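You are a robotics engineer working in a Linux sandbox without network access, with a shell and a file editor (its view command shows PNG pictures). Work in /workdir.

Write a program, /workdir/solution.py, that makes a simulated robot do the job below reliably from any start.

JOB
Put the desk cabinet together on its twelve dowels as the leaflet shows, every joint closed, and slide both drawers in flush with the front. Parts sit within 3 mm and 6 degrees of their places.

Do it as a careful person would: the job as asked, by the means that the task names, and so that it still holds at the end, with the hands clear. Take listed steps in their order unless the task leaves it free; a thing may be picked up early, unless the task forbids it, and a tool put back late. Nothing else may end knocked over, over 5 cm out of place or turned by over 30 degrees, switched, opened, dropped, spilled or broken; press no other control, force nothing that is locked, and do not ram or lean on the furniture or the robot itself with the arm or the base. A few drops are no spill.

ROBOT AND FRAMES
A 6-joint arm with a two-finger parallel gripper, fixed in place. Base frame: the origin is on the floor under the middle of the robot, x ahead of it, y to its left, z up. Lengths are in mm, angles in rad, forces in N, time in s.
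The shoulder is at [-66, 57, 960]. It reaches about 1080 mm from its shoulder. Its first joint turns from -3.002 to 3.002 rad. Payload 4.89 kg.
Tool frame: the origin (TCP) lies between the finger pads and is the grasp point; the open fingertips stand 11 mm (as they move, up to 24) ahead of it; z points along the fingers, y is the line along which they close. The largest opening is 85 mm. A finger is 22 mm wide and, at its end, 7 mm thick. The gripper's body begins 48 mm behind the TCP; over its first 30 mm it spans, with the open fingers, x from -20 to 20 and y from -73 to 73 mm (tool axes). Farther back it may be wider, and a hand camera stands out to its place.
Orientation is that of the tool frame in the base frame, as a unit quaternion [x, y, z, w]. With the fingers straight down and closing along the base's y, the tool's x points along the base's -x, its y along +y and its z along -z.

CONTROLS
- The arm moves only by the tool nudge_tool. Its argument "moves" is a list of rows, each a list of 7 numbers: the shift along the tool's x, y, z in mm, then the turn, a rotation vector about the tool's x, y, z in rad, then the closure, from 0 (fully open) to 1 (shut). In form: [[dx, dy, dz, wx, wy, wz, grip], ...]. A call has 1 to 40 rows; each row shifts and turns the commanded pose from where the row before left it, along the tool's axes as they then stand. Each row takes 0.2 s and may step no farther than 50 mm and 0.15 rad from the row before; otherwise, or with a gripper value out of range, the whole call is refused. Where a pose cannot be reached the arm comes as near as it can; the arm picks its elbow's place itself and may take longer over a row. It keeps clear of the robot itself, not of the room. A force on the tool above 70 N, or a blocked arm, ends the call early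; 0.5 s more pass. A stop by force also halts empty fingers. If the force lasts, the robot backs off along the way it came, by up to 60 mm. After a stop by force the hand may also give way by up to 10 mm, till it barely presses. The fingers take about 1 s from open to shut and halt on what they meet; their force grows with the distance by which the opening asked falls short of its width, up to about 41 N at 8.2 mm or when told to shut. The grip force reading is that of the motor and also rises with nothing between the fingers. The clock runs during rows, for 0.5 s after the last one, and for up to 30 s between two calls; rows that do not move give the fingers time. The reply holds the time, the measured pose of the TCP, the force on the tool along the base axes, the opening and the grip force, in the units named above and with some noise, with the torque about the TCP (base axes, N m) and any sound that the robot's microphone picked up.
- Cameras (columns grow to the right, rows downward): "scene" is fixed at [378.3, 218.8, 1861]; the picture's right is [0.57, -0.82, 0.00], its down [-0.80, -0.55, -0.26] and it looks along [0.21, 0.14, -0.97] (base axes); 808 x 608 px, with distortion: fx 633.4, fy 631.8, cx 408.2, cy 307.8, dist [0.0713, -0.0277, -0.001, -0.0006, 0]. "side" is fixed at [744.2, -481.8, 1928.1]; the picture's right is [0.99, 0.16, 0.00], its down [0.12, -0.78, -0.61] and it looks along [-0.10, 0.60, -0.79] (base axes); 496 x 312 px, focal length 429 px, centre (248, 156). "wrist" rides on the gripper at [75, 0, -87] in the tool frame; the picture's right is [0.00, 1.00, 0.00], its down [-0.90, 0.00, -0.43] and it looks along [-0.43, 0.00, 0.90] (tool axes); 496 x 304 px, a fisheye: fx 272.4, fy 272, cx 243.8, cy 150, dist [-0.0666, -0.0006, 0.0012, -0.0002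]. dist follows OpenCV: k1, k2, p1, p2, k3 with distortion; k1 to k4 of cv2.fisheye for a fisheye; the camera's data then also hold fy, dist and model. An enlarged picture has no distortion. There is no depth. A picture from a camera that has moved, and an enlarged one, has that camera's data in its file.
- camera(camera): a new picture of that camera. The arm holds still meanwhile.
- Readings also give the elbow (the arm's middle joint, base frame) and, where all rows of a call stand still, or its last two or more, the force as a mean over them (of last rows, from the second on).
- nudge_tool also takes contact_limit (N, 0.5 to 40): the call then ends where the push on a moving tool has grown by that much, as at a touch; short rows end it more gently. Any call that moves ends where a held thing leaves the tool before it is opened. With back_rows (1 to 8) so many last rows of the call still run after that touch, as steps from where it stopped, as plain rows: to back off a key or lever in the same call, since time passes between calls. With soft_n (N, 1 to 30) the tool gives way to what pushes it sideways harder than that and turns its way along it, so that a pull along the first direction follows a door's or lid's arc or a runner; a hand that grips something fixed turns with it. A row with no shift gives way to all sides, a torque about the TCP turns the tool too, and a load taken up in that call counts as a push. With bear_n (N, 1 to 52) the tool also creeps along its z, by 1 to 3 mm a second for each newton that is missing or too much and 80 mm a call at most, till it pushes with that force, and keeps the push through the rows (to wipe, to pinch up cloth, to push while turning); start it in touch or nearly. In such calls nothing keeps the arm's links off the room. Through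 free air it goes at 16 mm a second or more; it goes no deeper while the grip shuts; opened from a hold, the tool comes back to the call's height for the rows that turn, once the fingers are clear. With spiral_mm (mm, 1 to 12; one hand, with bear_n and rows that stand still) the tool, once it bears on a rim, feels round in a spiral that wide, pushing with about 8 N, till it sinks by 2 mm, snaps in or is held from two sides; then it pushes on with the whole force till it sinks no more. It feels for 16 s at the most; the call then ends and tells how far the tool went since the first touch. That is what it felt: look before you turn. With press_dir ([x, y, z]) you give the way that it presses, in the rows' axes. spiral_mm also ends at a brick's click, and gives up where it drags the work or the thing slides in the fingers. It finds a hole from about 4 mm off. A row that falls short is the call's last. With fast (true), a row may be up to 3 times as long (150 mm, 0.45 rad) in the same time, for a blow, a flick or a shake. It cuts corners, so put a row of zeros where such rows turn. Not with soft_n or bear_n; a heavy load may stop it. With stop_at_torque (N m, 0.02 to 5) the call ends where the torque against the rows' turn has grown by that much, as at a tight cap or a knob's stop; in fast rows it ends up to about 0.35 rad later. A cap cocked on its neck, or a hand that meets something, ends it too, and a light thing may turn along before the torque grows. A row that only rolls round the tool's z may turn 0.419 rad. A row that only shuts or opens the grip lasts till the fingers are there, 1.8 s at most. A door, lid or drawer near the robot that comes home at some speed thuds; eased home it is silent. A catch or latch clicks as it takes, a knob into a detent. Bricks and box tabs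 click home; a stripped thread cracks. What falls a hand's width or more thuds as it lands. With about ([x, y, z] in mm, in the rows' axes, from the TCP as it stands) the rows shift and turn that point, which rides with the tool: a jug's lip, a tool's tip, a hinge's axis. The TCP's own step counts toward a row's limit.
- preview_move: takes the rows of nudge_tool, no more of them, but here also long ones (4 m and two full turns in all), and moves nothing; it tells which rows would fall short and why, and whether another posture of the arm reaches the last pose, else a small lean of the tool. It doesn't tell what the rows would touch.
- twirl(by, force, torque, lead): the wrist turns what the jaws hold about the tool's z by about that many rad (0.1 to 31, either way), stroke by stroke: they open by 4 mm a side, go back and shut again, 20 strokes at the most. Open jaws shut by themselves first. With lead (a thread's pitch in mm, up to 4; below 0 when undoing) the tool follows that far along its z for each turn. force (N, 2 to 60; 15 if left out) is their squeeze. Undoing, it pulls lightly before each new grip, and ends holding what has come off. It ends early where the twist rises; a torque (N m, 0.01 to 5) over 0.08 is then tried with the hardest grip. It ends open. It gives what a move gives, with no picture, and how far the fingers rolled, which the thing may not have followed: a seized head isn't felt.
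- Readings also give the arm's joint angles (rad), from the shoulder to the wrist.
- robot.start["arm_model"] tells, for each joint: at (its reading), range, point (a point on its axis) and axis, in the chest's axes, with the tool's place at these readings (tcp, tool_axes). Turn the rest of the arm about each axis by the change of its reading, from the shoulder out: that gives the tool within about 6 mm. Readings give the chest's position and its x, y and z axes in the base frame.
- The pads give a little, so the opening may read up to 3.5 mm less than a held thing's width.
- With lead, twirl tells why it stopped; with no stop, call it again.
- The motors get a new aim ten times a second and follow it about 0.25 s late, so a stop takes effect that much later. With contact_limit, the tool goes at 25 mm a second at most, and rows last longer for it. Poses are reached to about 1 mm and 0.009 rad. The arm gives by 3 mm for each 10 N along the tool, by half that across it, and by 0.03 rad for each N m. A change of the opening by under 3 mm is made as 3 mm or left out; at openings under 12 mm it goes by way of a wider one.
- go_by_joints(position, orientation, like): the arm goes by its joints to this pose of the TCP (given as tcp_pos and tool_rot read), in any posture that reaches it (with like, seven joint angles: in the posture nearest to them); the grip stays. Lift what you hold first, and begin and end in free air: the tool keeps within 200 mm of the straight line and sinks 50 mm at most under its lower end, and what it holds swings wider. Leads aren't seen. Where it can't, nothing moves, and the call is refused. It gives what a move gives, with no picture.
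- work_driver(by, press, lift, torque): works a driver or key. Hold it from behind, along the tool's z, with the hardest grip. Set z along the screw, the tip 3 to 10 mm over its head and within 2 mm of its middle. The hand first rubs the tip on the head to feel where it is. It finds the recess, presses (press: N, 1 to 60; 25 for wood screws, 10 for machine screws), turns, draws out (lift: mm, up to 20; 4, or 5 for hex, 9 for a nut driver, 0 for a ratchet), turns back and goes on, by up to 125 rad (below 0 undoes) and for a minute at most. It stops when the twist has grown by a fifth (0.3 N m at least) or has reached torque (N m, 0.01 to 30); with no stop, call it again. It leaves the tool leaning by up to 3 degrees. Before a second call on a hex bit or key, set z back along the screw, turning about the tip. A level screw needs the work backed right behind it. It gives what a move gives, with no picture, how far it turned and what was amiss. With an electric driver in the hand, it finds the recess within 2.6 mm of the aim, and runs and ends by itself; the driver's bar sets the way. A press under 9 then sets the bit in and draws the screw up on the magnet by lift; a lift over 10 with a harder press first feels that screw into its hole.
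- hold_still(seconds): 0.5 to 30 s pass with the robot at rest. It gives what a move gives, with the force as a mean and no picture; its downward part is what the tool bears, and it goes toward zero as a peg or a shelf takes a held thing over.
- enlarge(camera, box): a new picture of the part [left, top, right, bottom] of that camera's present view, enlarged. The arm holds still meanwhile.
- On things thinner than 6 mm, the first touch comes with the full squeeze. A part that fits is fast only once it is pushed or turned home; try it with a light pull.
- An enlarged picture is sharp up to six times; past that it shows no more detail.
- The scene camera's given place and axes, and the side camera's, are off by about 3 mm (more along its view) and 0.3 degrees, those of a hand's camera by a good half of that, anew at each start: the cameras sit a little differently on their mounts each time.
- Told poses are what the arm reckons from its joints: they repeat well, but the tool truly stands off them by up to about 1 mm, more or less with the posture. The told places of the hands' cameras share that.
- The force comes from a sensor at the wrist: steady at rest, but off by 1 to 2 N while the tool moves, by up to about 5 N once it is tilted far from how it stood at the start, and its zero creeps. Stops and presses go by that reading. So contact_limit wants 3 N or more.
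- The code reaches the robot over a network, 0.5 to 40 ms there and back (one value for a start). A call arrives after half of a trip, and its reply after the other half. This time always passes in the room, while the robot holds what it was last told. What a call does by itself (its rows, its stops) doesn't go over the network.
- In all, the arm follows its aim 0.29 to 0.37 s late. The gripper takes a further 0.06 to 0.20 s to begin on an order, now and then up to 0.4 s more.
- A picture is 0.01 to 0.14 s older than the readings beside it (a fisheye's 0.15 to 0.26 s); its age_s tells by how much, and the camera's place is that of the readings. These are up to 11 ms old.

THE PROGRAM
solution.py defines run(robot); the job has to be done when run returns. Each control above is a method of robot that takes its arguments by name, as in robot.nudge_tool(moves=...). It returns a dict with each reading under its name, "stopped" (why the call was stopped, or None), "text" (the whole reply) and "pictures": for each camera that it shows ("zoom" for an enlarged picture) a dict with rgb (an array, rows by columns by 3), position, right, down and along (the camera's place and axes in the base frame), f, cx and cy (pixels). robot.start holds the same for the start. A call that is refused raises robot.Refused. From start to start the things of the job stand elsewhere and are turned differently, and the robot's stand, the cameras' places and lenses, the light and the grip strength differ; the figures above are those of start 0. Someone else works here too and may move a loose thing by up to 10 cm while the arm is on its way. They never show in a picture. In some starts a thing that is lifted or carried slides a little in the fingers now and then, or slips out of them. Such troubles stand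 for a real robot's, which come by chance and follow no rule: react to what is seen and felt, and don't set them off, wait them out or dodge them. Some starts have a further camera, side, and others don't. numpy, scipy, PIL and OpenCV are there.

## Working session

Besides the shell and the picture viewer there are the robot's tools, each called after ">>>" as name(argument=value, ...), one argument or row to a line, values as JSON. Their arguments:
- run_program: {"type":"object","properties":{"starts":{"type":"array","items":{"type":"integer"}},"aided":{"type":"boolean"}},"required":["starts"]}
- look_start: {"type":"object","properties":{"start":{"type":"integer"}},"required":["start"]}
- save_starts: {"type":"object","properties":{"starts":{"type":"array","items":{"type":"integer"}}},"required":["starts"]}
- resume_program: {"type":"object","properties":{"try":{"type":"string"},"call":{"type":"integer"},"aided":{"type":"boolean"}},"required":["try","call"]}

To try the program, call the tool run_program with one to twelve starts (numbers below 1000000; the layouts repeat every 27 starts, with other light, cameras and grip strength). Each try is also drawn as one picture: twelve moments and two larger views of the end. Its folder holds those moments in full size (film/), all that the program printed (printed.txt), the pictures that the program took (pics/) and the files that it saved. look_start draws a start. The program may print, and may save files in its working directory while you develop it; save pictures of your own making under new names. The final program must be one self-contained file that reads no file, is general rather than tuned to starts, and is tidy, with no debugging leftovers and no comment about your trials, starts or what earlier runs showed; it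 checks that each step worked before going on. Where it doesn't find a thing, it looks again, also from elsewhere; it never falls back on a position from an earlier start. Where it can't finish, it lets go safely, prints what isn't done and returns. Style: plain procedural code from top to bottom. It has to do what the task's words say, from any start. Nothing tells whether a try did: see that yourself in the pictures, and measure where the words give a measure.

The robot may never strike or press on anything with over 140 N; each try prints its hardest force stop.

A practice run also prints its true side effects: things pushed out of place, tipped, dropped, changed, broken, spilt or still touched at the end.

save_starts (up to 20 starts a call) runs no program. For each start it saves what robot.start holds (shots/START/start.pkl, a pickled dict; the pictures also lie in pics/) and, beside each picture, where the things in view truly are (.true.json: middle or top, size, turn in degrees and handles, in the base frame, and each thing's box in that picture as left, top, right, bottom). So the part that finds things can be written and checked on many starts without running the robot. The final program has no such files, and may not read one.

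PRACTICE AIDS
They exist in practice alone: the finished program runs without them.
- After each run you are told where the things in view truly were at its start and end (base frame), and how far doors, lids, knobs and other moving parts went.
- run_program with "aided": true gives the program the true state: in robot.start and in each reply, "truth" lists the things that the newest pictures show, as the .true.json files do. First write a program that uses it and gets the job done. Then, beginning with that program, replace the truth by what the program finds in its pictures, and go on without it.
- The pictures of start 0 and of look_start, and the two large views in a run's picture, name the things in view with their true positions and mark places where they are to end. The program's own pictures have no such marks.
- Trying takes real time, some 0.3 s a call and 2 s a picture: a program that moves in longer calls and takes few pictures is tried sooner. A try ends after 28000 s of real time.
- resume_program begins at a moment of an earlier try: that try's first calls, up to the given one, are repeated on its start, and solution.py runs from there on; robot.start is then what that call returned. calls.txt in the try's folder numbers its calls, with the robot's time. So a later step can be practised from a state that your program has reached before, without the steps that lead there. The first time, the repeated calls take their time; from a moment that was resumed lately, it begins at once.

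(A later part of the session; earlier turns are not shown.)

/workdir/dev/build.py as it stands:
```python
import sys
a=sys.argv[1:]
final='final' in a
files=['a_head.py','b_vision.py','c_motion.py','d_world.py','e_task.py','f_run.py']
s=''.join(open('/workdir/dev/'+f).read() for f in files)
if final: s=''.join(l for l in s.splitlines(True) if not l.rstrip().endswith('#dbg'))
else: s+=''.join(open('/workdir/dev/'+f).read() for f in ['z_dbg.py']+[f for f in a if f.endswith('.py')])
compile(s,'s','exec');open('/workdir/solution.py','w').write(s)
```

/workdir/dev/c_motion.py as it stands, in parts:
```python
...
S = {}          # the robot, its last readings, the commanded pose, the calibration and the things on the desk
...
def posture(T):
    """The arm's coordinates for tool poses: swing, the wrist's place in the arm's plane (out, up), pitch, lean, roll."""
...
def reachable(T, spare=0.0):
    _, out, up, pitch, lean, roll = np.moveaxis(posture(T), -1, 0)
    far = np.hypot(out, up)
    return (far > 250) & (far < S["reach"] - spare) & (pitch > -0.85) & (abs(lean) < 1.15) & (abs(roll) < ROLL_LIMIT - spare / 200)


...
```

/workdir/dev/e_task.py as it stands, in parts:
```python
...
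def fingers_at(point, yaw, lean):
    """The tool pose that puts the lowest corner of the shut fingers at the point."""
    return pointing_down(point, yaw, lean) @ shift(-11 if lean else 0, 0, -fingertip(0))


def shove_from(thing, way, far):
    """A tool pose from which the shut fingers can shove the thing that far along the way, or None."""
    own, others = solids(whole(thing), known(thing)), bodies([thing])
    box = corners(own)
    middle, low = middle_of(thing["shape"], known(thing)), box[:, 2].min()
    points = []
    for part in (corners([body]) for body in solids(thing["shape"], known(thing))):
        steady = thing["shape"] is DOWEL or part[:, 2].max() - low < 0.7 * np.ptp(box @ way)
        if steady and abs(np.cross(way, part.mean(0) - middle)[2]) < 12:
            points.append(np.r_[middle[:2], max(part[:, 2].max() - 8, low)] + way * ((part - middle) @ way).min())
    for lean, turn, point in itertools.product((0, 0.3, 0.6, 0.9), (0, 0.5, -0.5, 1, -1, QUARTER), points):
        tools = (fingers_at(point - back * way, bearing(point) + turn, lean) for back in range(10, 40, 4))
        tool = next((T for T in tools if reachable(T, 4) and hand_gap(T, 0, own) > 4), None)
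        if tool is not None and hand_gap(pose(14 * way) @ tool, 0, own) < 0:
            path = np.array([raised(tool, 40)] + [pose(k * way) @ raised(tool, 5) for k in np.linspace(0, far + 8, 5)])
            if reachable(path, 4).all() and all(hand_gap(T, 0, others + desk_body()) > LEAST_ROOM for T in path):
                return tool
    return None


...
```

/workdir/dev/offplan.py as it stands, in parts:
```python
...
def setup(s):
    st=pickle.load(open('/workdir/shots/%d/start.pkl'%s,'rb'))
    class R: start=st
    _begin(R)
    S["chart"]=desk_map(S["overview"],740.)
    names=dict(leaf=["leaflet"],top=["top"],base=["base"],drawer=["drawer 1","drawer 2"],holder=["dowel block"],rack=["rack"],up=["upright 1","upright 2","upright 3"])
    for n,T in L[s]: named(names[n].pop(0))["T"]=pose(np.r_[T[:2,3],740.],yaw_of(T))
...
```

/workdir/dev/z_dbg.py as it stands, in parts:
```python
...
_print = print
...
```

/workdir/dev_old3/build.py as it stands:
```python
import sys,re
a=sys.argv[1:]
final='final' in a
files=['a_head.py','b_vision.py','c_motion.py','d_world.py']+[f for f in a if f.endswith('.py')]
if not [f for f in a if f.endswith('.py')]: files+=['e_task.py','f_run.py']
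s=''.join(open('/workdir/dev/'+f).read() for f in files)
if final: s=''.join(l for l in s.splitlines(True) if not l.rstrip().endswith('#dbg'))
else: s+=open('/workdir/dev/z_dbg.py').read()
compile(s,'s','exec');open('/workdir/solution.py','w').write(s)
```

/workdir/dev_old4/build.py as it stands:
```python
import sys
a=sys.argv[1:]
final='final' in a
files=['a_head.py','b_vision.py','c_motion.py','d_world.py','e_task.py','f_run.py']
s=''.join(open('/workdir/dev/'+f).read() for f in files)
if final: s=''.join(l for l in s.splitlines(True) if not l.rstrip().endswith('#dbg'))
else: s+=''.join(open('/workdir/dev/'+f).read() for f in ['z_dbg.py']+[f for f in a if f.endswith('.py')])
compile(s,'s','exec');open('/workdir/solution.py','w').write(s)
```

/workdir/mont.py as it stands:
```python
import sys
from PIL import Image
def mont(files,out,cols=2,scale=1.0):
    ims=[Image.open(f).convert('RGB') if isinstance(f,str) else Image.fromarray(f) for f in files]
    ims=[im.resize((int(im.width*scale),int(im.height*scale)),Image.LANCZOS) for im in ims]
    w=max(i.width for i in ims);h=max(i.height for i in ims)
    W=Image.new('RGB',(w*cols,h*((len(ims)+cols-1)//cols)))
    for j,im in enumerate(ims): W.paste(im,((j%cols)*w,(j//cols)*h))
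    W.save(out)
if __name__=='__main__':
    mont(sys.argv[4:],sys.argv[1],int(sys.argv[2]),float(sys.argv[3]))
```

```bash
cd /workdir && python3 - <<'E'
s=open('dev/e_task.py').read()
s=s.replace('''        if steady and abs(np.cross(way, part.mean(0) - middle)[2]) < 12:
''','''        across = np.cross(way, part - middle)[:, 2]
        if steady and across.min() < 0 < across.max():
''')
open('dev/e_task.py','w').write(s)
E
python3 dev/build.py && cd dev && timeout 280 python3 offshove.py drawer 1 2 3 10 4 5 6 7 8 9
```

```text
drawer 1 1s [gap 32 r1111 yaw -2] 
   TROUBLE drawer (-54.0, 'drawer 1') no way was found to take the drawer 1
drawer 2 1s [gap 1000 r1123 yaw -168] 
   TROUBLE drawer (-54.0, 'drawer 1') no way was found to take the drawer 1
drawer 3 2s [gap 59 r1068 yaw -71] drawer 1(40 r8) -> desk r832 rest0 lean 40; drawer 1(0 r3)
drawer 10 1s [gap 48 r1075 yaw 28] drawer 1(40 r6) -> desk r677 rest0 lean 40; drawer 1(0 r3)
drawer 4 1s [gap 30 r1114 yaw 122] 
   TROUBLE drawer (-54.0, 'drawer 1') no way was found to take the drawer 1
drawer 5 2s [gap 43 r1104 yaw -91] [drawer 1 was shoved to r1069 lean 52] drawer 1(50 r8) -> desk r871 rest0 lean 50; drawer 1(0 r3)
drawer 6 1s [gap 1000 r1114 yaw 125] 
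   TROUBLE drawer (-54.0, 'drawer 1') no way was found to take the drawer 1
drawer 7 1s [gap 38 r1123 yaw -130] 
   TROUBLE drawer (-54.0, 'drawer 1') no way was found to take the drawer 1
drawer 8 1s [gap 45 r1104 yaw 28] 
   TROUBLE drawer (-54.0, 'drawer 1') no way was found to take the drawer 1
drawer 9 1s [gap 42 r1146 yaw -42] 
   TROUBLE drawer (-54.0, 'drawer 1') no way was found to take the drawer 1
```

```bash
cd /workdir/dev && cat > /tmp/r.py <<'E'
import sys
__name__="x"
exec(open('/workdir/dev/offplan.py').read())
setup(1)
_print({k:S[k] for k in ("shoulder","upper","fore","sideways","wrist","hand","reach")})
for lean in (0,0.3,0.6,0.75,0.87,0.9,1.05,1.2,1.4):
    ok=[r for r in range(800,1250,2) if reachable(fingers_at(np.array([60+r,0,780.]),0,lean),4)]
    _print(lean, ok[-1] if ok else None, posture(fingers_at(np.array([60+1000,0,780.]),0,lean))[3])
E
python3 /tmp/r.py; grep -h "moved" ../runs/02[12]*/*/printed.txt ../runs/02[12]*/printed.txt 2>/dev/null | head; ls ../runs | tail -8
```

```text
{'shoulder': array([ 60. ,  -0.1, 959.9]), 'upper': np.float64(425.02940438364965), 'fore': np.float64(392.03944605498253), 'sideways': np.float64(134.01568), 'wrist': np.float64(99.99503999999995), 'hand': np.float64(242.05004162228104), 'reach': np.float64(814.0688504386321)}
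0 914 0.0
0.3 982 0.2970676042345962
0.6 1042 0.5942802340684947
0.75 1064 0.7433756602375096
0.87 1076 0.8630583154573392
0.9 1078 0.8930461869896091
1.05 1086 1.0434328691279706
1.2 1082 1.1945892700022278
1.4 1066 1.3971894235007596
020_start1
020_start3
020_start5
021_start1
022_start2
022_start3
022_start5
022_start6
```

>>> run_program(
  starts=[0,4,7,8,9,10,11,12,13],
  aided=true,
)

```text
start 0: the program ran to its end; ended at 1178 s after 658 calls; force stops 0; side effects: none; picture: runs/023_start0/film.png
truly, at the start (base frame, mm): cabinet base middle [684.0, 550.0, 750.0], turned 41.0 degrees; beech dowel middle [372.0, 603.0, 762.0], turned -57.0 degrees; beech dowel middle [394.0, 570.0, 762.0], turned -57.0 degrees; beech dowel middle [416.0, 536.0, 762.0], turned -57.0 degrees; beech dowel middle [438.0, 503.0, 762.0], turned -57.0 degrees; beech dowel middle [405.0, 625.0, 762.0], turned -57.0 degrees; beech dowel middle [427.0, 592.0, 762.0], turned -57.0 degrees; beech dowel middle [449.0, 558.0, 762.0], turned -57.0 degrees; beech dowel middle [471.0, 525.0, 762.0], turned -57.0 degrees; beech dowel middle [439.0, 647.0, 762.0], turned -57.0 degrees; beech dowel middle [461.0, 614.0, 762.0], turned -57.0 degrees; beech dowel middle [483.0, 580.0, 762.0], turned -57.0 degrees; beech dowel middle [505.0, 547.0, 762.0], turned -57.0 degrees; cabinet upright middle [775.0, 267.0, 770.0], turned -30.0 degrees; cabinet upright middle [579.0, 408.0, 770.0], turned 61.0 degrees; cabinet upright middle [1025.0, 124.0, 770.0], turned 132.0 degrees
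truly, at the end (base frame, mm): cabinet base middle [628.0, 506.0, 750.0], turned 57.0 degrees; cabinet upright middle [569.0, 416.0, 791.0], turned -124.0 degrees; cabinet upright middle [629.0, 506.0, 791.0], turned 57.0 degrees; cabinet upright middle [687.0, 597.0, 791.0], turned 57.0 degrees; thin back panel middle [553.0, 492.0, 786.0], turned 56.0 degrees; yellow drawer middle [616.0, 450.0, 790.0], turned 57.0 degrees; thin back panel middle [612.0, 581.0, 786.0], turned 57.0 degrees; teal drawer middle [676.0, 541.0, 790.0], turned 57.0 degrees; cabinet top middle [628.0, 507.0, 843.0], turned -123.0 degrees
[60] lower dowel: the dowel 9 slipped in the fingers
[196] lower dowel: the dowel 11 slipped in the fingers
[858] top: the top is not where it was seen
[906] top: the top slipped in the fingers
[1178] The cabinet is together and both drawers are in.
[1178] TRUE beech dowel 11 ['24', '77']
[1178] TRUE cabinet base (0 0 10 y1 t0)
[1178] TRUE cabinet upright (-108 -0 51 y-0 t0) (1 -1 51 y1 t0) (108 1 51 y1 t0)
[1178] TRUE thin back panel (-53 55 46 y-0 t0)

start 4: the program ran to its end; ended at 1002 s after 573 calls; force stops 0; side effects: none; picture: runs/023_start4/film.png
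truly, at the start (base frame, mm): cabinet base middle [688.0, 461.0, 750.0], turned -63.0 degrees; beech dowel middle [279.0, 587.0, 762.0], turned -53.0 degrees; beech dowel middle [302.0, 555.0, 762.0], turned -53.0 degrees; beech dowel middle [326.0, 523.0, 762.0], turned -53.0 degrees; beech dowel middle [350.0, 491.0, 762.0], turned -53.0 degrees; beech dowel middle [311.0, 611.0, 762.0], turned -53.0 degrees; beech dowel middle [335.0, 579.0, 762.0], turned -53.0 degrees; beech dowel middle [358.0, 546.0, 762.0], turned -53.0 degrees; beech dowel middle [382.0, 514.0, 762.0], turned -53.0 degrees; beech dowel middle [343.0, 635.0, 762.0], turned -53.0 degrees; beech dowel middle [367.0, 602.0, 762.0], turned -53.0 degrees; beech dowel middle [390.0, 570.0, 762.0], turned -53.0 degrees; beech dowel middle [414.0, 538.0, 762.0], turned -53.0 degrees; cabinet upright middle [700.0, 112.0, 770.0], turned 65.0 degrees; cabinet upright middle [992.0, 178.0, 770.0], turned -133.0 degrees; cabinet upright middle [670.0, 279.0, 770.0], turned 54.0 degrees
truly, at the end (base frame, mm): cabinet base middle [686.0, 460.0, 750.0], turned -63.0 degrees; cabinet upright middle [687.0, 460.0, 791.0], turned 117.0 degrees; cabinet upright middle [737.0, 364.0, 791.0], turned -63.0 degrees; cabinet upright middle [637.0, 556.0, 791.0], turned 117.0 degrees; thin back panel middle [712.0, 534.0, 786.0], turned 117.0 degrees; yellow drawer middle [644.0, 500.0, 790.0], turned -63.0 degrees; thin back panel middle [760.0, 437.0, 786.0], turned 117.0 degrees; teal drawer middle [694.0, 402.0, 790.0], turned -63.0 degrees; cabinet top middle [686.0, 460.0, 843.0], turned 118.0 degrees
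[1002] The cabinet is together and both drawers are in.
[1002] TRUE beech dowel 12 ['24', '77']
[1002] TRUE cabinet base (-0 -0 10 y-1 t0)
[1002] TRUE cabinet upright (-108 1 51 y-1 t0) (0 1 51 y-1 t0) (109 1 51 y-1 t0)

start 7: the program ran to its end; ended at 879 s after 522 calls; force stops 0; side effects: none; picture: runs/023_start7/film.png
truly, at the start (base frame, mm): cabinet base middle [783.0, 402.0, 750.0], turned -33.0 degrees; beech dowel middle [445.0, 519.0, 762.0], turned -41.0 degrees; beech dowel middle [475.0, 493.0, 762.0], turned -41.0 degrees; beech dowel middle [506.0, 466.0, 762.0], turned -41.0 degrees; beech dowel middle [536.0, 440.0, 762.0], turned -41.0 degrees; beech dowel middle [471.0, 549.0, 762.0], turned -41.0 degrees; beech dowel middle [502.0, 523.0, 762.0], turned -41.0 degrees; beech dowel middle [532.0, 497.0, 762.0], turned -41.0 degrees; beech dowel middle [562.0, 471.0, 762.0], turned -41.0 degrees; beech dowel middle [498.0, 579.0, 762.0], turned -41.0 degrees; beech dowel middle [528.0, 553.0, 762.0], turned -41.0 degrees; beech dowel middle [558.0, 527.0, 762.0], turned -41.0 degrees; beech dowel middle [588.0, 501.0, 762.0], turned -41.0 degrees; cabinet upright middle [603.0, 366.0, 770.0], turned 10.0 degrees; cabinet upright middle [972.0, -79.0, 770.0], turned 51.0 degrees; cabinet upright middle [814.0, 146.0, 770.0], turned -83.0 degrees
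truly, at the end (base frame, mm): cabinet base middle [783.0, 402.0, 750.0], turned -33.0 degrees; cabinet upright middle [783.0, 402.0, 791.0], turned -32.0 degrees; cabinet upright middle [874.0, 344.0, 791.0], turned 148.0 degrees; cabinet upright middle [691.0, 460.0, 791.0], turned -32.0 degrees; thin back panel middle [767.0, 478.0, 786.0], turned -33.0 degrees; yellow drawer middle [727.0, 414.0, 790.0], turned -33.0 degrees; thin back panel middle [859.0, 421.0, 786.0], turned -33.0 degrees; teal drawer middle [818.0, 356.0, 790.0], turned -33.0 degrees; cabinet top middle [783.0, 403.0, 843.0], turned -33.0 degrees
[879] The cabinet is together and both drawers are in.
[879] TRUE beech dowel 12 ['24', '77']
[879] TRUE cabinet base (0 0 10 y-0 t0)
[879] TRUE cabinet upright (-109 -1 51 y1 t0) (0 0 51 y1 t0) (108 -0 51 y1 t0)

start 8: the program ran to its end; ended at 870 s after 511 calls; force stops 0; side effects: none; picture: runs/023_start8/film.png
truly, at the start (base frame, mm): cabinet base middle [627.0, 264.0, 750.0], turned 38.0 degrees; beech dowel middle [355.0, 476.0, 762.0], turned -69.0 degrees; beech dowel middle [369.0, 438.0, 762.0], turned -69.0 degrees; beech dowel middle [383.0, 401.0, 762.0], turned -69.0 degrees; beech dowel middle [397.0, 363.0, 762.0], turned -69.0 degrees; beech dowel middle [393.0, 490.0, 762.0], turned -69.0 degrees; beech dowel middle [407.0, 452.0, 762.0], turned -69.0 degrees; beech dowel middle [421.0, 415.0, 762.0], turned -69.0 degrees; beech dowel middle [435.0, 377.0, 762.0], turned -69.0 degrees; beech dowel middle [430.0, 504.0, 762.0], turned -69.0 degrees; beech dowel middle [444.0, 466.0, 762.0], turned -69.0 degrees; beech dowel middle [458.0, 429.0, 762.0], turned -69.0 degrees; beech dowel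 middle [472.0, 391.0, 762.0], turned -69.0 degrees; cabinet upright middle [809.0, 362.0, 770.0], turned 21.0 degrees; cabinet upright middle [747.0, 141.0, 770.0], turned 48.0 degrees; cabinet upright middle [921.0, 101.0, 770.0], turned -42.0 degrees
truly, at the end (base frame, mm): cabinet base middle [627.0, 264.0, 750.0], turned 38.0 degrees; beech dowel middle [689.0, 362.0, 764.0], turned -109.0 degrees; beech dowel middle [517.0, 230.0, 764.0], turned -82.0 degrees; beech dowel middle [603.0, 296.0, 817.0], turned -112.0 degrees; cabinet upright middle [542.0, 198.0, 791.0], turned -142.0 degrees; cabinet upright middle [627.0, 265.0, 791.0], turned 37.0 degrees; cabinet upright middle [713.0, 330.0, 791.0], turned -142.0 degrees; thin back panel middle [550.0, 277.0, 786.0], turned 38.0 degrees; yellow drawer middle [596.0, 216.0, 790.0], turned 38.0 degrees; thin back panel middle [636.0, 340.0, 786.0], turned 38.0 degrees; teal drawer middle [683.0, 282.0, 790.0], turned 38.0 degrees; cabinet top middle [627.0, 264.0, 843.0], turned -142.0 degrees
[870] The cabinet is together and both drawers are in.
[870] TRUE beech dowel 12 ['24', '77']
[870] TRUE cabinet base (-0 -0 10 y1 t0)
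[870] TRUE cabinet upright (-108 -1 51 y1 t0) (1 1 51 y-0 t0) (108 0 51 y1 t0)

start 9: the program ran to its end; ended at 1363 s after 719 calls; force stops 0; side effects: none; picture: runs/023_start9/film.png
truly, at the start (base frame, mm): cabinet base middle [648.0, 381.0, 750.0], turned 107.0 degrees; beech dowel middle [440.0, 622.0, 762.0], turned -39.0 degrees; beech dowel middle [471.0, 597.0, 762.0], turned -39.0 degrees; beech dowel middle [502.0, 572.0, 762.0], turned -39.0 degrees; beech dowel middle [533.0, 547.0, 762.0], turned -39.0 degrees; beech dowel middle [465.0, 653.0, 762.0], turned -39.0 degrees; beech dowel middle [496.0, 628.0, 762.0], turned -39.0 degrees; beech dowel middle [527.0, 603.0, 762.0], turned -39.0 degrees; beech dowel middle [558.0, 578.0, 762.0], turned -39.0 degrees; beech dowel middle [490.0, 684.0, 762.0], turned -39.0 degrees; beech dowel middle [521.0, 659.0, 762.0], turned -39.0 degrees; beech dowel middle [552.0, 634.0, 762.0], turned -39.0 degrees; beech dowel middle [583.0, 609.0, 762.0], turned -39.0 degrees; cabinet upright middle [753.0, 247.0, 770.0], turned -52.0 degrees; cabinet upright middle [769.0, 195.0, 770.0], turned -48.0 degrees; cabinet upright middle [903.0, 456.0, 770.0], turned 101.0 degrees
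truly, at the end (base frame, mm): cabinet base middle [621.0, 379.0, 750.0], turned 106.0 degrees; cabinet upright middle [651.0, 275.0, 791.0], turned -74.0 degrees; cabinet upright middle [620.0, 378.0, 791.0], turned -74.0 degrees; cabinet upright middle [590.0, 483.0, 791.0], turned 106.0 degrees; thin back panel middle [583.0, 312.0, 786.0], turned 106.0 degrees; yellow drawer middle [655.0, 333.0, 790.0], turned 106.0 degrees; thin back panel middle [555.0, 417.0, 786.0], turned 106.0 degrees; teal drawer middle [626.0, 437.0, 790.0], turned 106.0 degrees; cabinet top middle [620.0, 379.0, 843.0], turned -74.0 degrees
[539] back panel: the back panel 1 is not in its place
[1258] drawer: the teal drawer did not go into its bay
[1362] The cabinet is together and both drawers are in.
[1362] TRUE beech dowel 12 ['24', '77']
[1362] TRUE cabinet base (0 0 10 y-0 t0)
[1362] TRUE cabinet upright (109 1 51 y-0 t0) (-1 1 51 y-0 t0) (-108 0 51 y-0 t0)

start 10: the program ran to its end; ended at 1060 s after 614 calls; force stops 0; side effects: none; picture: runs/023_start10/film.png
truly, at the start (base frame, mm): cabinet base middle [664.0, 486.0, 750.0], turned 156.0 degrees; beech dowel middle [308.0, 567.0, 762.0], turned -42.0 degrees; beech dowel middle [338.0, 540.0, 762.0], turned -42.0 degrees; beech dowel middle [367.0, 514.0, 762.0], turned -42.0 degrees; beech dowel middle [397.0, 487.0, 762.0], turned -42.0 degrees; beech dowel middle [335.0, 597.0, 762.0], turned -42.0 degrees; beech dowel middle [364.0, 570.0, 762.0], turned -42.0 degrees; beech dowel middle [394.0, 543.0, 762.0], turned -42.0 degrees; beech dowel middle [424.0, 516.0, 762.0], turned -42.0 degrees; beech dowel middle [362.0, 627.0, 762.0], turned -42.0 degrees; beech dowel middle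 [391.0, 600.0, 762.0], turned -42.0 degrees; beech dowel middle [421.0, 573.0, 762.0], turned -42.0 degrees; beech dowel middle [451.0, 546.0, 762.0], turned -42.0 degrees; cabinet upright middle [854.0, -10.0, 770.0], turned 44.0 degrees; cabinet upright middle [756.0, 121.0, 770.0], turned -15.0 degrees; cabinet upright middle [523.0, 356.0, 770.0], turned -114.0 degrees
truly, at the end (base frame, mm): cabinet base middle [636.0, 426.0, 750.0], turned -177.0 degrees; beech dowel middle [638.0, 385.0, 764.0], turned -54.0 degrees; beech dowel middle [634.0, 465.0, 764.0], turned -31.0 degrees; beech dowel middle [746.0, 392.0, 764.0], turned -54.0 degrees; beech dowel middle [742.0, 471.0, 764.0], turned -30.0 degrees; beech dowel middle [746.0, 391.0, 817.0], turned -87.0 degrees; beech dowel middle [741.0, 471.0, 817.0], turned -55.0 degrees; beech dowel middle [530.0, 380.0, 765.0], turned -30.0 degrees; beech dowel middle [526.0, 460.0, 764.0], turned -30.0 degrees; beech dowel middle [529.0, 379.0, 817.0], turned -54.0 degrees; beech dowel middle [526.0, 459.0, 817.0], turned -54.0 degrees; beech dowel middle [638.0, 385.0, 817.0], turned -90.0 degrees; beech dowel middle [634.0, 465.0, 817.0], turned -53.0 degrees; cabinet upright middle [528.0, 419.0, 791.0], turned -178.0 degrees; cabinet upright middle [744.0, 431.0, 791.0], turned 3.0 degrees; cabinet upright middle [636.0, 425.0, 791.0], turned 3.0 degrees
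[982] drawer: the teal drawer did not go into its bay
[1060] The cabinet is together and both drawers are in.
[1060] TRUE beech dowel 12 ['24', '25', '77']
[1060] TRUE cabinet base (0 -0 10 y0 t0)
[1060] TRUE cabinet upright (108 2 51 y-1 t0) (0 1 51 y0 t0) (-108 0 51 y0 t0)

start 11: the program ran to its end; ended at 1006 s after 560 calls; force stops 0; side effects: none; picture: runs/023_start11/film.png
truly, at the start (base frame, mm): cabinet base middle [641.0, 354.0, 750.0], turned 64.0 degrees; beech dowel middle [316.0, 454.0, 762.0], turned -31.0 degrees; beech dowel middle [350.0, 434.0, 762.0], turned -31.0 degrees; beech dowel middle [385.0, 414.0, 762.0], turned -31.0 degrees; beech dowel middle [419.0, 393.0, 762.0], turned -31.0 degrees; beech dowel middle [336.0, 489.0, 762.0], turned -31.0 degrees; beech dowel middle [371.0, 469.0, 762.0], turned -31.0 degrees; beech dowel middle [405.0, 448.0, 762.0], turned -31.0 degrees; beech dowel middle [440.0, 428.0, 762.0], turned -31.0 degrees; beech dowel middle [357.0, 523.0, 762.0], turned -31.0 degrees; beech dowel middle [391.0, 503.0, 762.0], turned -31.0 degrees; beech dowel middle [425.0, 483.0, 762.0], turned -31.0 degrees; beech dowel middle [460.0, 462.0, 762.0], turned -31.0 degrees; cabinet upright middle [704.0, 146.0, 770.0], turned 3.0 degrees; cabinet upright middle [761.0, 51.0, 770.0], turned -45.0 degrees; cabinet upright middle [837.0, -81.0, 770.0], turned 74.0 degrees
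truly, at the end (base frame, mm): cabinet base middle [641.0, 354.0, 750.0], turned 64.0 degrees; cabinet upright middle [641.0, 354.0, 791.0], turned -115.0 degrees; cabinet upright middle [594.0, 257.0, 791.0], turned -115.0 degrees; cabinet upright middle [687.0, 452.0, 791.0], turned 65.0 degrees; thin back panel middle [568.0, 329.0, 786.0], turned 64.0 degrees; yellow drawer middle [634.0, 298.0, 790.0], turned 64.0 degrees; thin back panel middle [617.0, 426.0, 786.0], turned 64.0 degrees; teal drawer middle [684.0, 395.0, 790.0], turned 64.0 degrees; cabinet top middle [641.0, 355.0, 843.0], turned -115.0 degrees; dowel block middle [388.0, 458.0, 749.0], turned -31.0 degrees
[776] drawer: the drawer 1 is not where it was seen
[1006] The cabinet is together and both drawers are in.
[1006] TRUE beech dowel 12 ['24', '77']
[1006] TRUE cabinet base (0 -0 10 y-0 t0)
[1006] TRUE cabinet upright (-108 0 51 y1 t0) (0 -0 51 y1 t0) (108 1 51 y1 t0)

start 12: the program ran to its end; ended at 917 s after 516 calls; force stops 1, the hardest at 70 N; side effects: none; picture: runs/023_start12/film.png
truly, at the start (base frame, mm): cabinet base middle [746.0, 231.0, 750.0], turned 55.0 degrees; beech dowel middle [445.0, 389.0, 762.0], turned -44.0 degrees; beech dowel middle [474.0, 362.0, 762.0], turned -44.0 degrees; beech dowel middle [503.0, 334.0, 762.0], turned -44.0 degrees; beech dowel middle [532.0, 306.0, 762.0], turned -44.0 degrees; beech dowel middle [473.0, 418.0, 762.0], turned -44.0 degrees; beech dowel middle [502.0, 391.0, 762.0], turned -44.0 degrees; beech dowel middle [530.0, 363.0, 762.0], turned -44.0 degrees; beech dowel middle [559.0, 335.0, 762.0], turned -44.0 degrees; beech dowel middle [501.0, 447.0, 762.0], turned -44.0 degrees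; beech dowel middle [529.0, 419.0, 762.0], turned -44.0 degrees; beech dowel middle [558.0, 392.0, 762.0], turned -44.0 degrees; beech dowel middle [587.0, 364.0, 762.0], turned -44.0 degrees; cabinet upright middle [795.0, 65.0, 770.0], turned -8.0 degrees; cabinet upright middle [859.0, -3.0, 770.0], turned -41.0 degrees; cabinet upright middle [903.0, -56.0, 770.0], turned -26.0 degrees
truly, at the end (base frame, mm): cabinet base middle [746.0, 231.0, 750.0], turned 55.0 degrees; cabinet upright middle [746.0, 231.0, 791.0], turned -125.0 degrees; cabinet upright middle [683.0, 143.0, 791.0], turned -125.0 degrees; cabinet upright middle [808.0, 319.0, 791.0], turned -126.0 degrees; thin back panel middle [670.0, 219.0, 786.0], turned 55.0 degrees; yellow drawer middle [731.0, 176.0, 790.0], turned 55.0 degrees; thin back panel middle [733.0, 307.0, 786.0], turned 55.0 degrees; teal drawer middle [794.0, 263.0, 790.0], turned 55.0 degrees; cabinet top middle [746.0, 231.0, 843.0], turned 55.0 degrees
[916] The cabinet is together and both drawers are in.
[916] TRUE beech dowel 12 ['24', '77']
[916] TRUE cabinet base (0 0 10 y0 t0)
[916] TRUE cabinet upright (-108 0 51 y0 t0) (0 0 51 y0 t0) (108 1 51 y-1 t0)

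start 13: the program ran to its end; ended at 2826 s after 1000 calls; force stops 0; side effects: none; picture: runs/023_start13/film.png
truly, at the start (base frame, mm): cabinet base middle [783.0, 275.0, 750.0], turned -49.0 degrees; beech dowel middle [437.0, 345.0, 762.0], turned -38.0 degrees; beech dowel middle [468.0, 321.0, 762.0], turned -38.0 degrees; beech dowel middle [499.0, 296.0, 762.0], turned -38.0 degrees; beech dowel middle [531.0, 271.0, 762.0], turned -38.0 degrees; beech dowel middle [461.0, 377.0, 762.0], turned -38.0 degrees; beech dowel middle [493.0, 352.0, 762.0], turned -38.0 degrees; beech dowel middle [524.0, 327.0, 762.0], turned -38.0 degrees; beech dowel middle [556.0, 302.0, 762.0], turned -38.0 degrees; beech dowel middle [486.0, 408.0, 762.0], turned -38.0 degrees; beech dowel middle [518.0, 383.0, 762.0], turned -38.0 degrees; beech dowel middle [549.0, 359.0, 762.0], turned -38.0 degrees; beech dowel middle [580.0, 334.0, 762.0], turned -38.0 degrees; cabinet upright middle [683.0, 137.0, 770.0], turned -112.0 degrees; cabinet upright middle [773.0, 60.0, 770.0], turned -46.0 degrees; cabinet upright middle [949.0, -23.0, 770.0], turned -60.0 degrees
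truly, at the end (base frame, mm): cabinet base middle [780.0, 279.0, 750.0], turned -49.0 degrees; beech dowel middle [524.0, 327.0, 762.0], turned -38.0 degrees; beech dowel middle [556.0, 302.0, 762.0], turned -38.0 degrees; beech dowel middle [486.0, 408.0, 762.0], turned -38.0 degrees; beech dowel middle [518.0, 383.0, 762.0], turned -38.0 degrees; beech dowel middle [549.0, 359.0, 762.0], turned -38.0 degrees; beech dowel middle [580.0, 334.0, 762.0], turned -38.0 degrees; cabinet upright middle [781.0, 277.0, 791.0], turned -49.0 degrees; cabinet upright middle [709.0, 360.0, 791.0], turned -47.0 degrees; cabinet upright middle [852.0, 197.0, 791.0], turned -49.0 degrees; thin back panel middle [787.0, 355.0, 791.0], turned -49.0 degrees; yellow drawer middle [932.0, 140.0, 769.0], turned -38.0 degrees; thin back panel middle [1079.0, -48.0, 780.0], turned -49.0 degrees; teal drawer middle [1086.0, 126.0, 769.0], turned -48.0 degrees; cabinet top middle [610.0, 475.0, 762.0], turned -53.0 degrees
[592] back panel: the back panel 2 stands 5.4 mm proud
[944] back panel: the back panel 2 was not found
[1260] back panel: the back panel 2 was not found
[1564] back panel: the back panel 2 was not found
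[1875] back panel: the back panel 2 was not found
[2197] back panel: the back panel 2 was not found
[2515] back panel: the back panel 2 was not found
[2826] Not done: back panel, back panel, upper dowel, upper dowel, upper dowel, upper dowel, upper dowel, upper dowel, top, drawer, drawer, put the rack back, check the drawers, clear the hand
[2826] TRUE beech dowel 12 ['22', '24']
[2826] TRUE cabinet base (0 0 10 y-0 t0)
[2826] TRUE cabinet upright (-108 -0 51 y2 t0) (2 -1 51 y-0 t3) (109 0 51 y-0 t0)
```

```bash
cd /workdir
awk '/=== step 11/,/\[9[0-9][0-9]\]/' runs/023_start13/log.txt | cut -c1-260 | head -150
```

```text
[515] === step 11 make room for the drawers (True,) real 681 cpu 21
[515] === step 12 back panel (-54.0,) real 681 cpu 21
[515] pick back panel 2 lean 20 room 7.4 [22.2  0.  67.4]  
[524]   look rack [ 1.1  0.9 -0.1] 4 0.85
[524]   look rack [ 1.   0.9 -0.1] 4 0.85
[524]   seat back panel 2 [0.1 0.1 0.1] [-0.3 -0.6 -0.9] 0.95
[529]   gripped 3.9 [0.  0.6 0.7]
[536]   in hand back panel 2 [ 0.  -0.1  0.3] [-0.6 11.4 -0.2] 0.36
[536]   in hand back panel 2 [-0.1 -0.   7.3] [ -1.3 -12.3  -0.3] 0.65
[536]   in hand back panel 2 [-0.  -0.1  1.3] [-0.8 89.9 -0.1] 0.7
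[536]   look base [-0.7  0.1 -0.5] -1 0.78
[536]   look base [-0.7  0.1 -0.5] -1 0.78
[536]   look base [-0.7  0.1 -0.5] -1 0.78
[536]   seat upright 2 [ 0.1 -0.5 -0.1] [ 1.  -3.2  3.7] 0.92
[536]   seat upright 3 [ 0.  -1.3  0.4] [-4.5 -2.1 -0.2] 0.74
[552]   lowered 2.1 [ 0.4 -0.7]
[554]        press 1.98 [ 1.  -1.6  8.9]
[556]        press 1.98 [ 1.3 -0.9 10.5]
[557]   in hand back panel 2 [-0.   0.  -0.1] [-0.   7.2  0.1] 0.54
[557]   in hand back panel 2 [-0.   0.  23.8] [ -0. -20.  -0.] 0.0
[557]   in hand back panel 2 [0.  0.  1.4] [  0.  -32.9   0. ] 0.92
[566]   touch 5.52
[568]        press 5.22 [ 0.1 -0.9 17.5]
[570]        press 5.22 [-0.1 -0.8 19.2]
[571]   pressed 5.52
[574]   touch 5.62
[576]        press 5.12 [ 1.4 -1.2 16. ]
[578]        press 4.92 [ 1.2 -0.7 30.3]
[580]        press 4.92 [ 1.  -0.6 32.1]
[581]   pressed 5.22
[584]   touch 5.72
[587]        press 5.22 [ 1.5 -1.4 17.5]
[589]        press 4.92 [ 1.2 -1.2 35.2]
[590]        press 4.92 [ 0.7 -0.8 44.5]
[592]   pressed 5.42
[592] !!!! back panel: the back panel 2 stands 5.4 mm proud
[605]   check leaflet [-0.1 -1.3 -2.8] 0.98
[605]   check top [-0.4  0.4 -1.4] 0.94
[605]   check base [-0.2 -0.2  3.8] 0.74
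[605]   check drawer 1 [ 0.4 -0.8 -3.2] 0.9
[605]   check drawer 2 [-0.5 -0.6 -1.8] 0.9
[605]   check dowel block [ 0.  -0.3  0.5] 0.85
[605]   check rack [-1.1 -1.1  0.3] 0.91
[607]     guess back panel 2 [656.6 506.2 808.3] [50.4 -1.9 86.3] 0.45 0.45 16
[607]     guess back panel 2 [661.5 499.8 810.1] [-70.3  -3.3  71. ] 0.42 0.42 13
[607]     guess back panel 2 [663.9 496.8 809.6] [70.5 -3.  70.9] 0.41 0.41 12
[622]     inspected back panel 2 [653.6 507.1 794.4] [30.6 -4.7 95.1] 0.28 0.28 [-21, -36, -39, -54, -34, -39, -32]
[633]     inspected back panel 2 [627.8 477.4 756.5] [-85.9  50.8   6. ] 0.18 0.18 [-26]
[636]     guess back panel 2 [793.6 358.6 764.9] [ 0.3 77.1 63.7] 0.75 0.74 44
[636]     guess back panel 2 [793.2 358.3 765.5] [ 2.2 75.8 65.2] 0.73 0.73 43
[636]     guess back panel 2 [791.8 357.1 768. ] [ 2.7 72.7 68.7] 0.74 0.72 43
[649]     inspected back panel 2 [779.8 353.5 775. ] [ 3.5 86.3 50.3] 0.55 0.49 [7, 5, 30, -11, -11, 7, 30, 34]
[660]     inspected back panel 2 [864.8 406.8 756. ] [ 1.9 86.6 50. ] 0.12 0.12 [-85, -68, -77, -85]
[667]     guess back panel 2 [323.8 421.9 749.9] [ -1.7  98.1 -19.4] 0.48 0.48 25
[667]     guess back panel 2 [323.8 421.9 749.9] [ -1.7  98.1 -19.4] 0.48 0.48 25
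[667]     guess back panel 2 [325.2 420.4 754.2] [ -5.1  92.7 -37.3] 0.44 0.44 17
[667]     guess back panel 2 [457.3 856.9 770.2] [-4.6 44.1 89.6] 0.69 0.69 37
[667]     guess back panel 2 [457.3 856.9 770.2] [-4.6 44.1 89.6] 0.69 0.69 37
[667]     guess back panel 2 [316.  675.8 757.1] [ 12.4  88.1 -45.7] 0.49 0.49 27
[667]     guess back panel 2 [553.6 411.6 796. ] [-87.9   1.3 -47.6] 0.65 0.65 60
[667]     guess back panel 2 [553.6 411.6 796. ] [-87.9   1.3 -47.6] 0.65 0.65 60
[667]     guess back panel 2 [551.2 413.4 795.7] [-72.8   1.2  68.6] 0.65 0.65 60
[667]     guess back panel 2 [554.5 410.6 773.3] [-3.   1.5 99.9] 0.67 0.67 42
[667]     guess back panel 2 [554.5 410.6 773.3] [-3.   1.5 99.9] 0.67 0.67 42
[667]     guess back panel 2 [653.4 509.7 810.1] [-76.9  -2.6  63.8] 0.47 0.47 23
[667]     guess back panel 2 [498.1 853.7 761.6] [  7.2  89.3 -44.5] 0.49 0.49 27
[667]     guess back panel 2 [498.1 853.7 761.6] [  7.2  89.3 -44.5] 0.49 0.49 27
[667]     guess back panel 2 [476.2 874.  769.7] [ 1.9 47.8 87.8] 0.43 0.43 8
[667]     guess back panel 2 [929.1 147.5 749.3] [-24.1  96.5   9.8] 0.71 0.71 62
[667]     guess back panel 2 [929.1 147.5 749.3] [-24.1  96.5   9.8] 0.71 0.71 62
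[667]     guess back panel 2 [928.5 147.9 756.4] [-27.3  95.4  12.1] 0.7 0.7 61
[667]     guess back panel 2 [772.7 268.8 875.2] [-80.3  -0.3  59.6] 0.55 0.55 38
[667]     guess back panel 2 [929.9 132.8 758.5] [  5.8  99.  -13. ] 0.57 0.57 37
[667]     guess back panel 2 [929.9 132.8 758.5] [  5.8  99.  -13. ] 0.57 0.57 37
[667]     guess back panel 2 [672.3 530.3 790.7] [45.1 -0.8 89.3] 0.45 0.45 11
[667]     guess back panel 2 [672.3 530.3 790.7] [45.1 -0.8 89.3] 0.45 0.45 11
[667]     guess back panel 2 [663.  495.1 799.3] [-100.    -0.2   -1. ] 0.45 0.45 7
[667]     guess back panel 2 [1154.8 -310.   794.6] [-88.1   0.3  47.4] 0.69 0.69 66
[667]     guess back panel 2 [1154.8 -310.   794.6] [-88.1   0.3  47.4] 0.69 0.69 66
[667]     guess back panel 2 [1150.7 -303.4  784. ] [25.2  0.4 96.8] 0.64 0.64 57
[667]     guess back panel 2 [1086.6  135.   747.1] [ 6.2 99.1 12.1] 0.64 0.64 50
[667]     guess back panel 2 [1086.6  135.   747.1] [ 6.2 99.1 12.1] 0.64 0.64 50
[667]     guess back panel 2 [1084.6  135.5  756.1] [ 6. 99. 13.] 0.64 0.64 41
[667]     guess back panel 2 [934.4 142.2 771.3] [-75.9  65.1   2.3] 0.74 0.74 52
[667]     guess back panel 2 [934.4 142.2 771.3] [-75.9  65.1   2.3] 0.74 0.74 52
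[667]     guess back panel 2 [932.3 143.9 770.5] [-68.8  72.5   3. ] 0.72 0.72 50
[742]     inspected back panel 2 [1154.9 -320.5  773.2] [66.8  4.9 74.2] 0.33 0.33 [-29, -29, -64, -64, -19, -19, -6, -6]
[758]     inspected back panel 2 [926.7 146.1 755.3] [-14.8  98.6  -7.3] 0.39 0.39 [1, 1, -1, -1, 7, 7, 0, -2]
[770]     inspected back panel 2 [545.6 413.  770.8] [-73.3 -20.   65. ] 0.37 0.37 [-34, -34, 6, 6, -45, -45, -32, -32]
[784]     inspected back panel 2 [1186.2 -281.4  738.1] [-23.5  96.1  14.4] 0.27 0.27 [-67, -67, -61, -61, -31, -31, -38, -38]
[792]     guess back panel 2 [283.  403.1 776. ] [  1.6 -26.9  96.3] 0.67 0.67 35
[792]     guess back panel 2 [283.  403.1 776. ] [  1.6 -26.9  96.3] 0.67 0.67 35
[792]     guess back panel 2 [277.8 408.5 779.3] [-96.5 -26.3   0.6] 0.61 0.61 26
[800]     guess back panel 2 [355.1 763.1 785.9] [-96.1  27.6  -3.2] 0.63 0.63 52
[800]     guess back panel 2 [355.1 763.1 785.9] [-96.1  27.6  -3.2] 0.63 0.63 52
[800]     guess back panel 2 [359.9 772.  775.9] [-0.7 27.6 96.1] 0.62 0.62 52
[810]     guess back panel 2 [465.6 275.2 745.4] [ 3.5 98.8 14.9] 0.66 0.66 35
[810]     guess back panel 2 [472.8 265.5 755.5] [26.6 95.  16.4] 0.59 0.59 34
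[810]     guess back panel 2 [488.9 252.8 741.7] [-2.1 98.8 15.2] 0.63 0.63 33
[818]     guess back panel 2 [596.  505.9 763.6] [-2.2 76.6 64.2] 0.72 0.72 35
[818]     guess back panel 2 [628.5 495.5 761.5] [-3.1 61.1 79.1] 0.71 0.66 32
[818]     guess back panel 2 [611.5 520.5 759.4] [ 0.1 60.4 79.7] 0.64 0.59 30
[826]     guess back panel 2 [540.1 880.2 764.8] [ -0.9  78.1 -62.5] 0.47 0.47 22
[826]     guess back panel 2 [540.1 880.2 764.8] [ -0.9  78.1 -62.5] 0.47 0.47 22
[836]     guess back panel 2 [702.3  -9.5 782.7] [-39.6  -1.7  91.8] 0.61 0.61 31
[836]     guess back panel 2 [702.3  -9.5 782.7] [-39.6  -1.7  91.8] 0.61 0.61 31
[836]     guess back panel 2 [698.9  -5.4 771.5] [-8.7 -1.3 99.6] 0.58 0.58 31
[844]     guess back panel 2 [821.2 392.1 766.6] [ -3.3 -64.9  76. ] 0.76 0.76 56
[844]     guess back panel 2 [821.2 392.1 766.6] [ -3.3 -64.9  76. ] 0.76 0.76 56
[844]     guess back panel 2 [820.4 287.5 770.4] [ -1.  -17.8  98.4] 0.82 0.62 41
[852]     guess back panel 2 [676.7 518.2 773.2] [ -0.4 -23.2  97.3] 0.66 0.66 42
[852]     guess back panel 2 [676.7 518.2 773.2] [ -0.4 -23.2  97.3] 0.66 0.66 42
[852]     guess back panel 2 [660.8 483.1 780.1] [-6.3 93.5 34.9] 0.51 0.51 23
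[863]     guess back panel 2 [1137.4 -293.5  780.5] [-97.8  20.4  -4.3] 0.72 0.72 59
[863]     guess back panel 2 [1137.4 -293.5  780.5] [-97.8  20.4  -4.3] 0.72 0.72 59
[863]     guess back panel 2 [1120.1 -324.1  785.1] [24.2  0.2 97. ] 0.65 0.65 57
[871]     guess back panel 2 [1059.   -54.3  767.4] [-5.5 99.7  4.6] 0.4 0.4 8
[880]     guess back panel 2 [949.  176.9 795.5] [-96.6  -0.6 -25.8] 0.51 0.51 13
[880]     guess back panel 2 [949.  176.9 795.5] [-96.6  -0.6 -25.8] 0.51 0.51 13
[880]     guess back panel 2 [952.8 174.  785.7] [-23.9  -0.8  97.1] 0.48 0.48 13
[906]     inspected back panel 2 [1134.9 -292.9  782.4] [-98.5  17.4   1.3] 0.35 0.35 [1, 1, -38, -38, -64, -64, -72, -72]
```

```bash
cd /workdir && ls runs/023_start13 | awk -F_ '{print}' | sed -n 1,400p | grep -E "^f0(4[6-9]|5|6|7|8|9)" | tr '\n' ' '; cat show.py
```

```text
f0488_029_upright_1.jpg f0497_030_held_upright_1.jpg f0497_031_base.jpg f0524_032_rack.jpg f0535_033_held_back_panel_2.jpg f0535_034_base.jpg f0556_035_held_back_panel_2.jpg f0606_036_guess_back_panel_2.jpg f0622_037_inspect_back_panel_2.jpg f0622_038_inspect_back_panel_2.jpg f0632_039_inspect_back_panel_2.jpg f0632_040_inspect_back_panel_2.jpg f0636_041_guess_back_panel_2.jpg f0648_042_inspect_back_panel_2.jpg f0648_043_inspect_back_panel_2.jpg f0660_044_inspect_back_panel_2.jpg f0660_045_inspect_back_panel_2.jpg f0667_046_guess_back_panel_2.jpg f0667_047_guess_back_panel_2.jpg f0667_048_guess_back_panel_2.jpg f0667_049_guess_back_panel_2.jpg f0667_050_guess_back_panel_2.jpg f0667_051_guess_back_panel_2.jpg f0667_052_guess_back_panel_2.jpg f0667_053_guess_back_panel_2.jpg f0667_054_guess_back_panel_2.jpg f0667_055_guess_back_panel_2.jpg f0667_056_guess_back_panel_2.jpg f0667_057_guess_back_panel_2.jpg f0742_058_inspect_back_panel_2.jpg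 f0742_059_inspect_back_panel_2.jpg f0757_060_inspect_back_panel_2.jpg f0757_061_inspect_back_panel_2.jpg f0770_062_inspect_back_panel_2.jpg f0770_063_inspect_back_panel_2.jpg f0784_064_inspect_back_panel_2.jpg f0784_065_inspect_back_panel_2.jpg f0792_066_guess_back_panel_2.jpg f0799_067_guess_back_panel_2.jpg f0810_068_guess_back_panel_2.jpg f0818_069_guess_back_panel_2.jpg f0825_070_guess_back_panel_2.jpg f0836_071_guess_back_panel_2.jpg f0843_072_guess_back_panel_2.jpg f0851_073_guess_back_panel_2.jpg f0862_074_guess_back_panel_2.jpg f0871_075_guess_back_panel_2.jpg f0880_076_guess_back_panel_2.jpg f0888_077_guess_back_panel_2.jpg f0905_078_inspect_back_panel_2.jpg f0905_079_inspect_back_panel_2.jpg f0920_080_inspect_back_panel_2.jpg f0920_081_inspect_back_panel_2.jpg f0933_082_inspect_back_panel_2.jpg f0933_083_inspect_back_panel_2.jpg f0943_084_inspect_back_panel_2.jpg f0943_085_inspect_back_panel_2.jpg f0957_086_guess_back_panel_2.jpg f0972_087_inspect_back_panel_2.jpg f0972_088_inspect_back_panel_2.jpg f0983_089_inspect_back_panel_2.jpg f0983_090_inspect_back_panel_2.jpg f0986_091_guess_back_panel_2.jpg f0997_092_inspect_back_panel_2.jpg f0997_093_inspect_back_panel_2.jpg """show.py COLS SCALE RUN:t0-t1[:word] ... -> pics/a.png"""
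import sys,glob,os
from mont import mont
fs=[]
for a in sys.argv[3:]:
    p=a.split(':'); t=[float(x) for x in p[1].split('-')]; t=[t[0]-1,t[-1]+0.1]
    fs+=[f for f in sorted(glob.glob('/workdir/runs/%s*/f[0-9]*.jpg'%p[0])) if t[0]<=int(os.path.basename(f)[1:].split('_')[0])<=t[1] and (len(p)<3 or p[2] in os.path.basename(f))]
if os.path.exists('pics/a.png'): os.remove('pics/a.png')
print([os.path.basename(f) for f in fs]); mont(fs[:12],'/workdir/pics/a.png',int(sys.argv[1]),float(sys.argv[2]))
```

```bash
cd /workdir && python3 show.py 3 0.85 023_start13:524-557 023_start13:636-649
```

```text
['f0524_032_rack.jpg', 'f0535_033_held_back_panel_2.jpg', 'f0535_034_base.jpg', 'f0556_035_held_back_panel_2.jpg', 'f0636_041_guess_back_panel_2.jpg', 'f0648_042_inspect_back_panel_2.jpg', 'f0648_043_inspect_back_panel_2.jpg']
```

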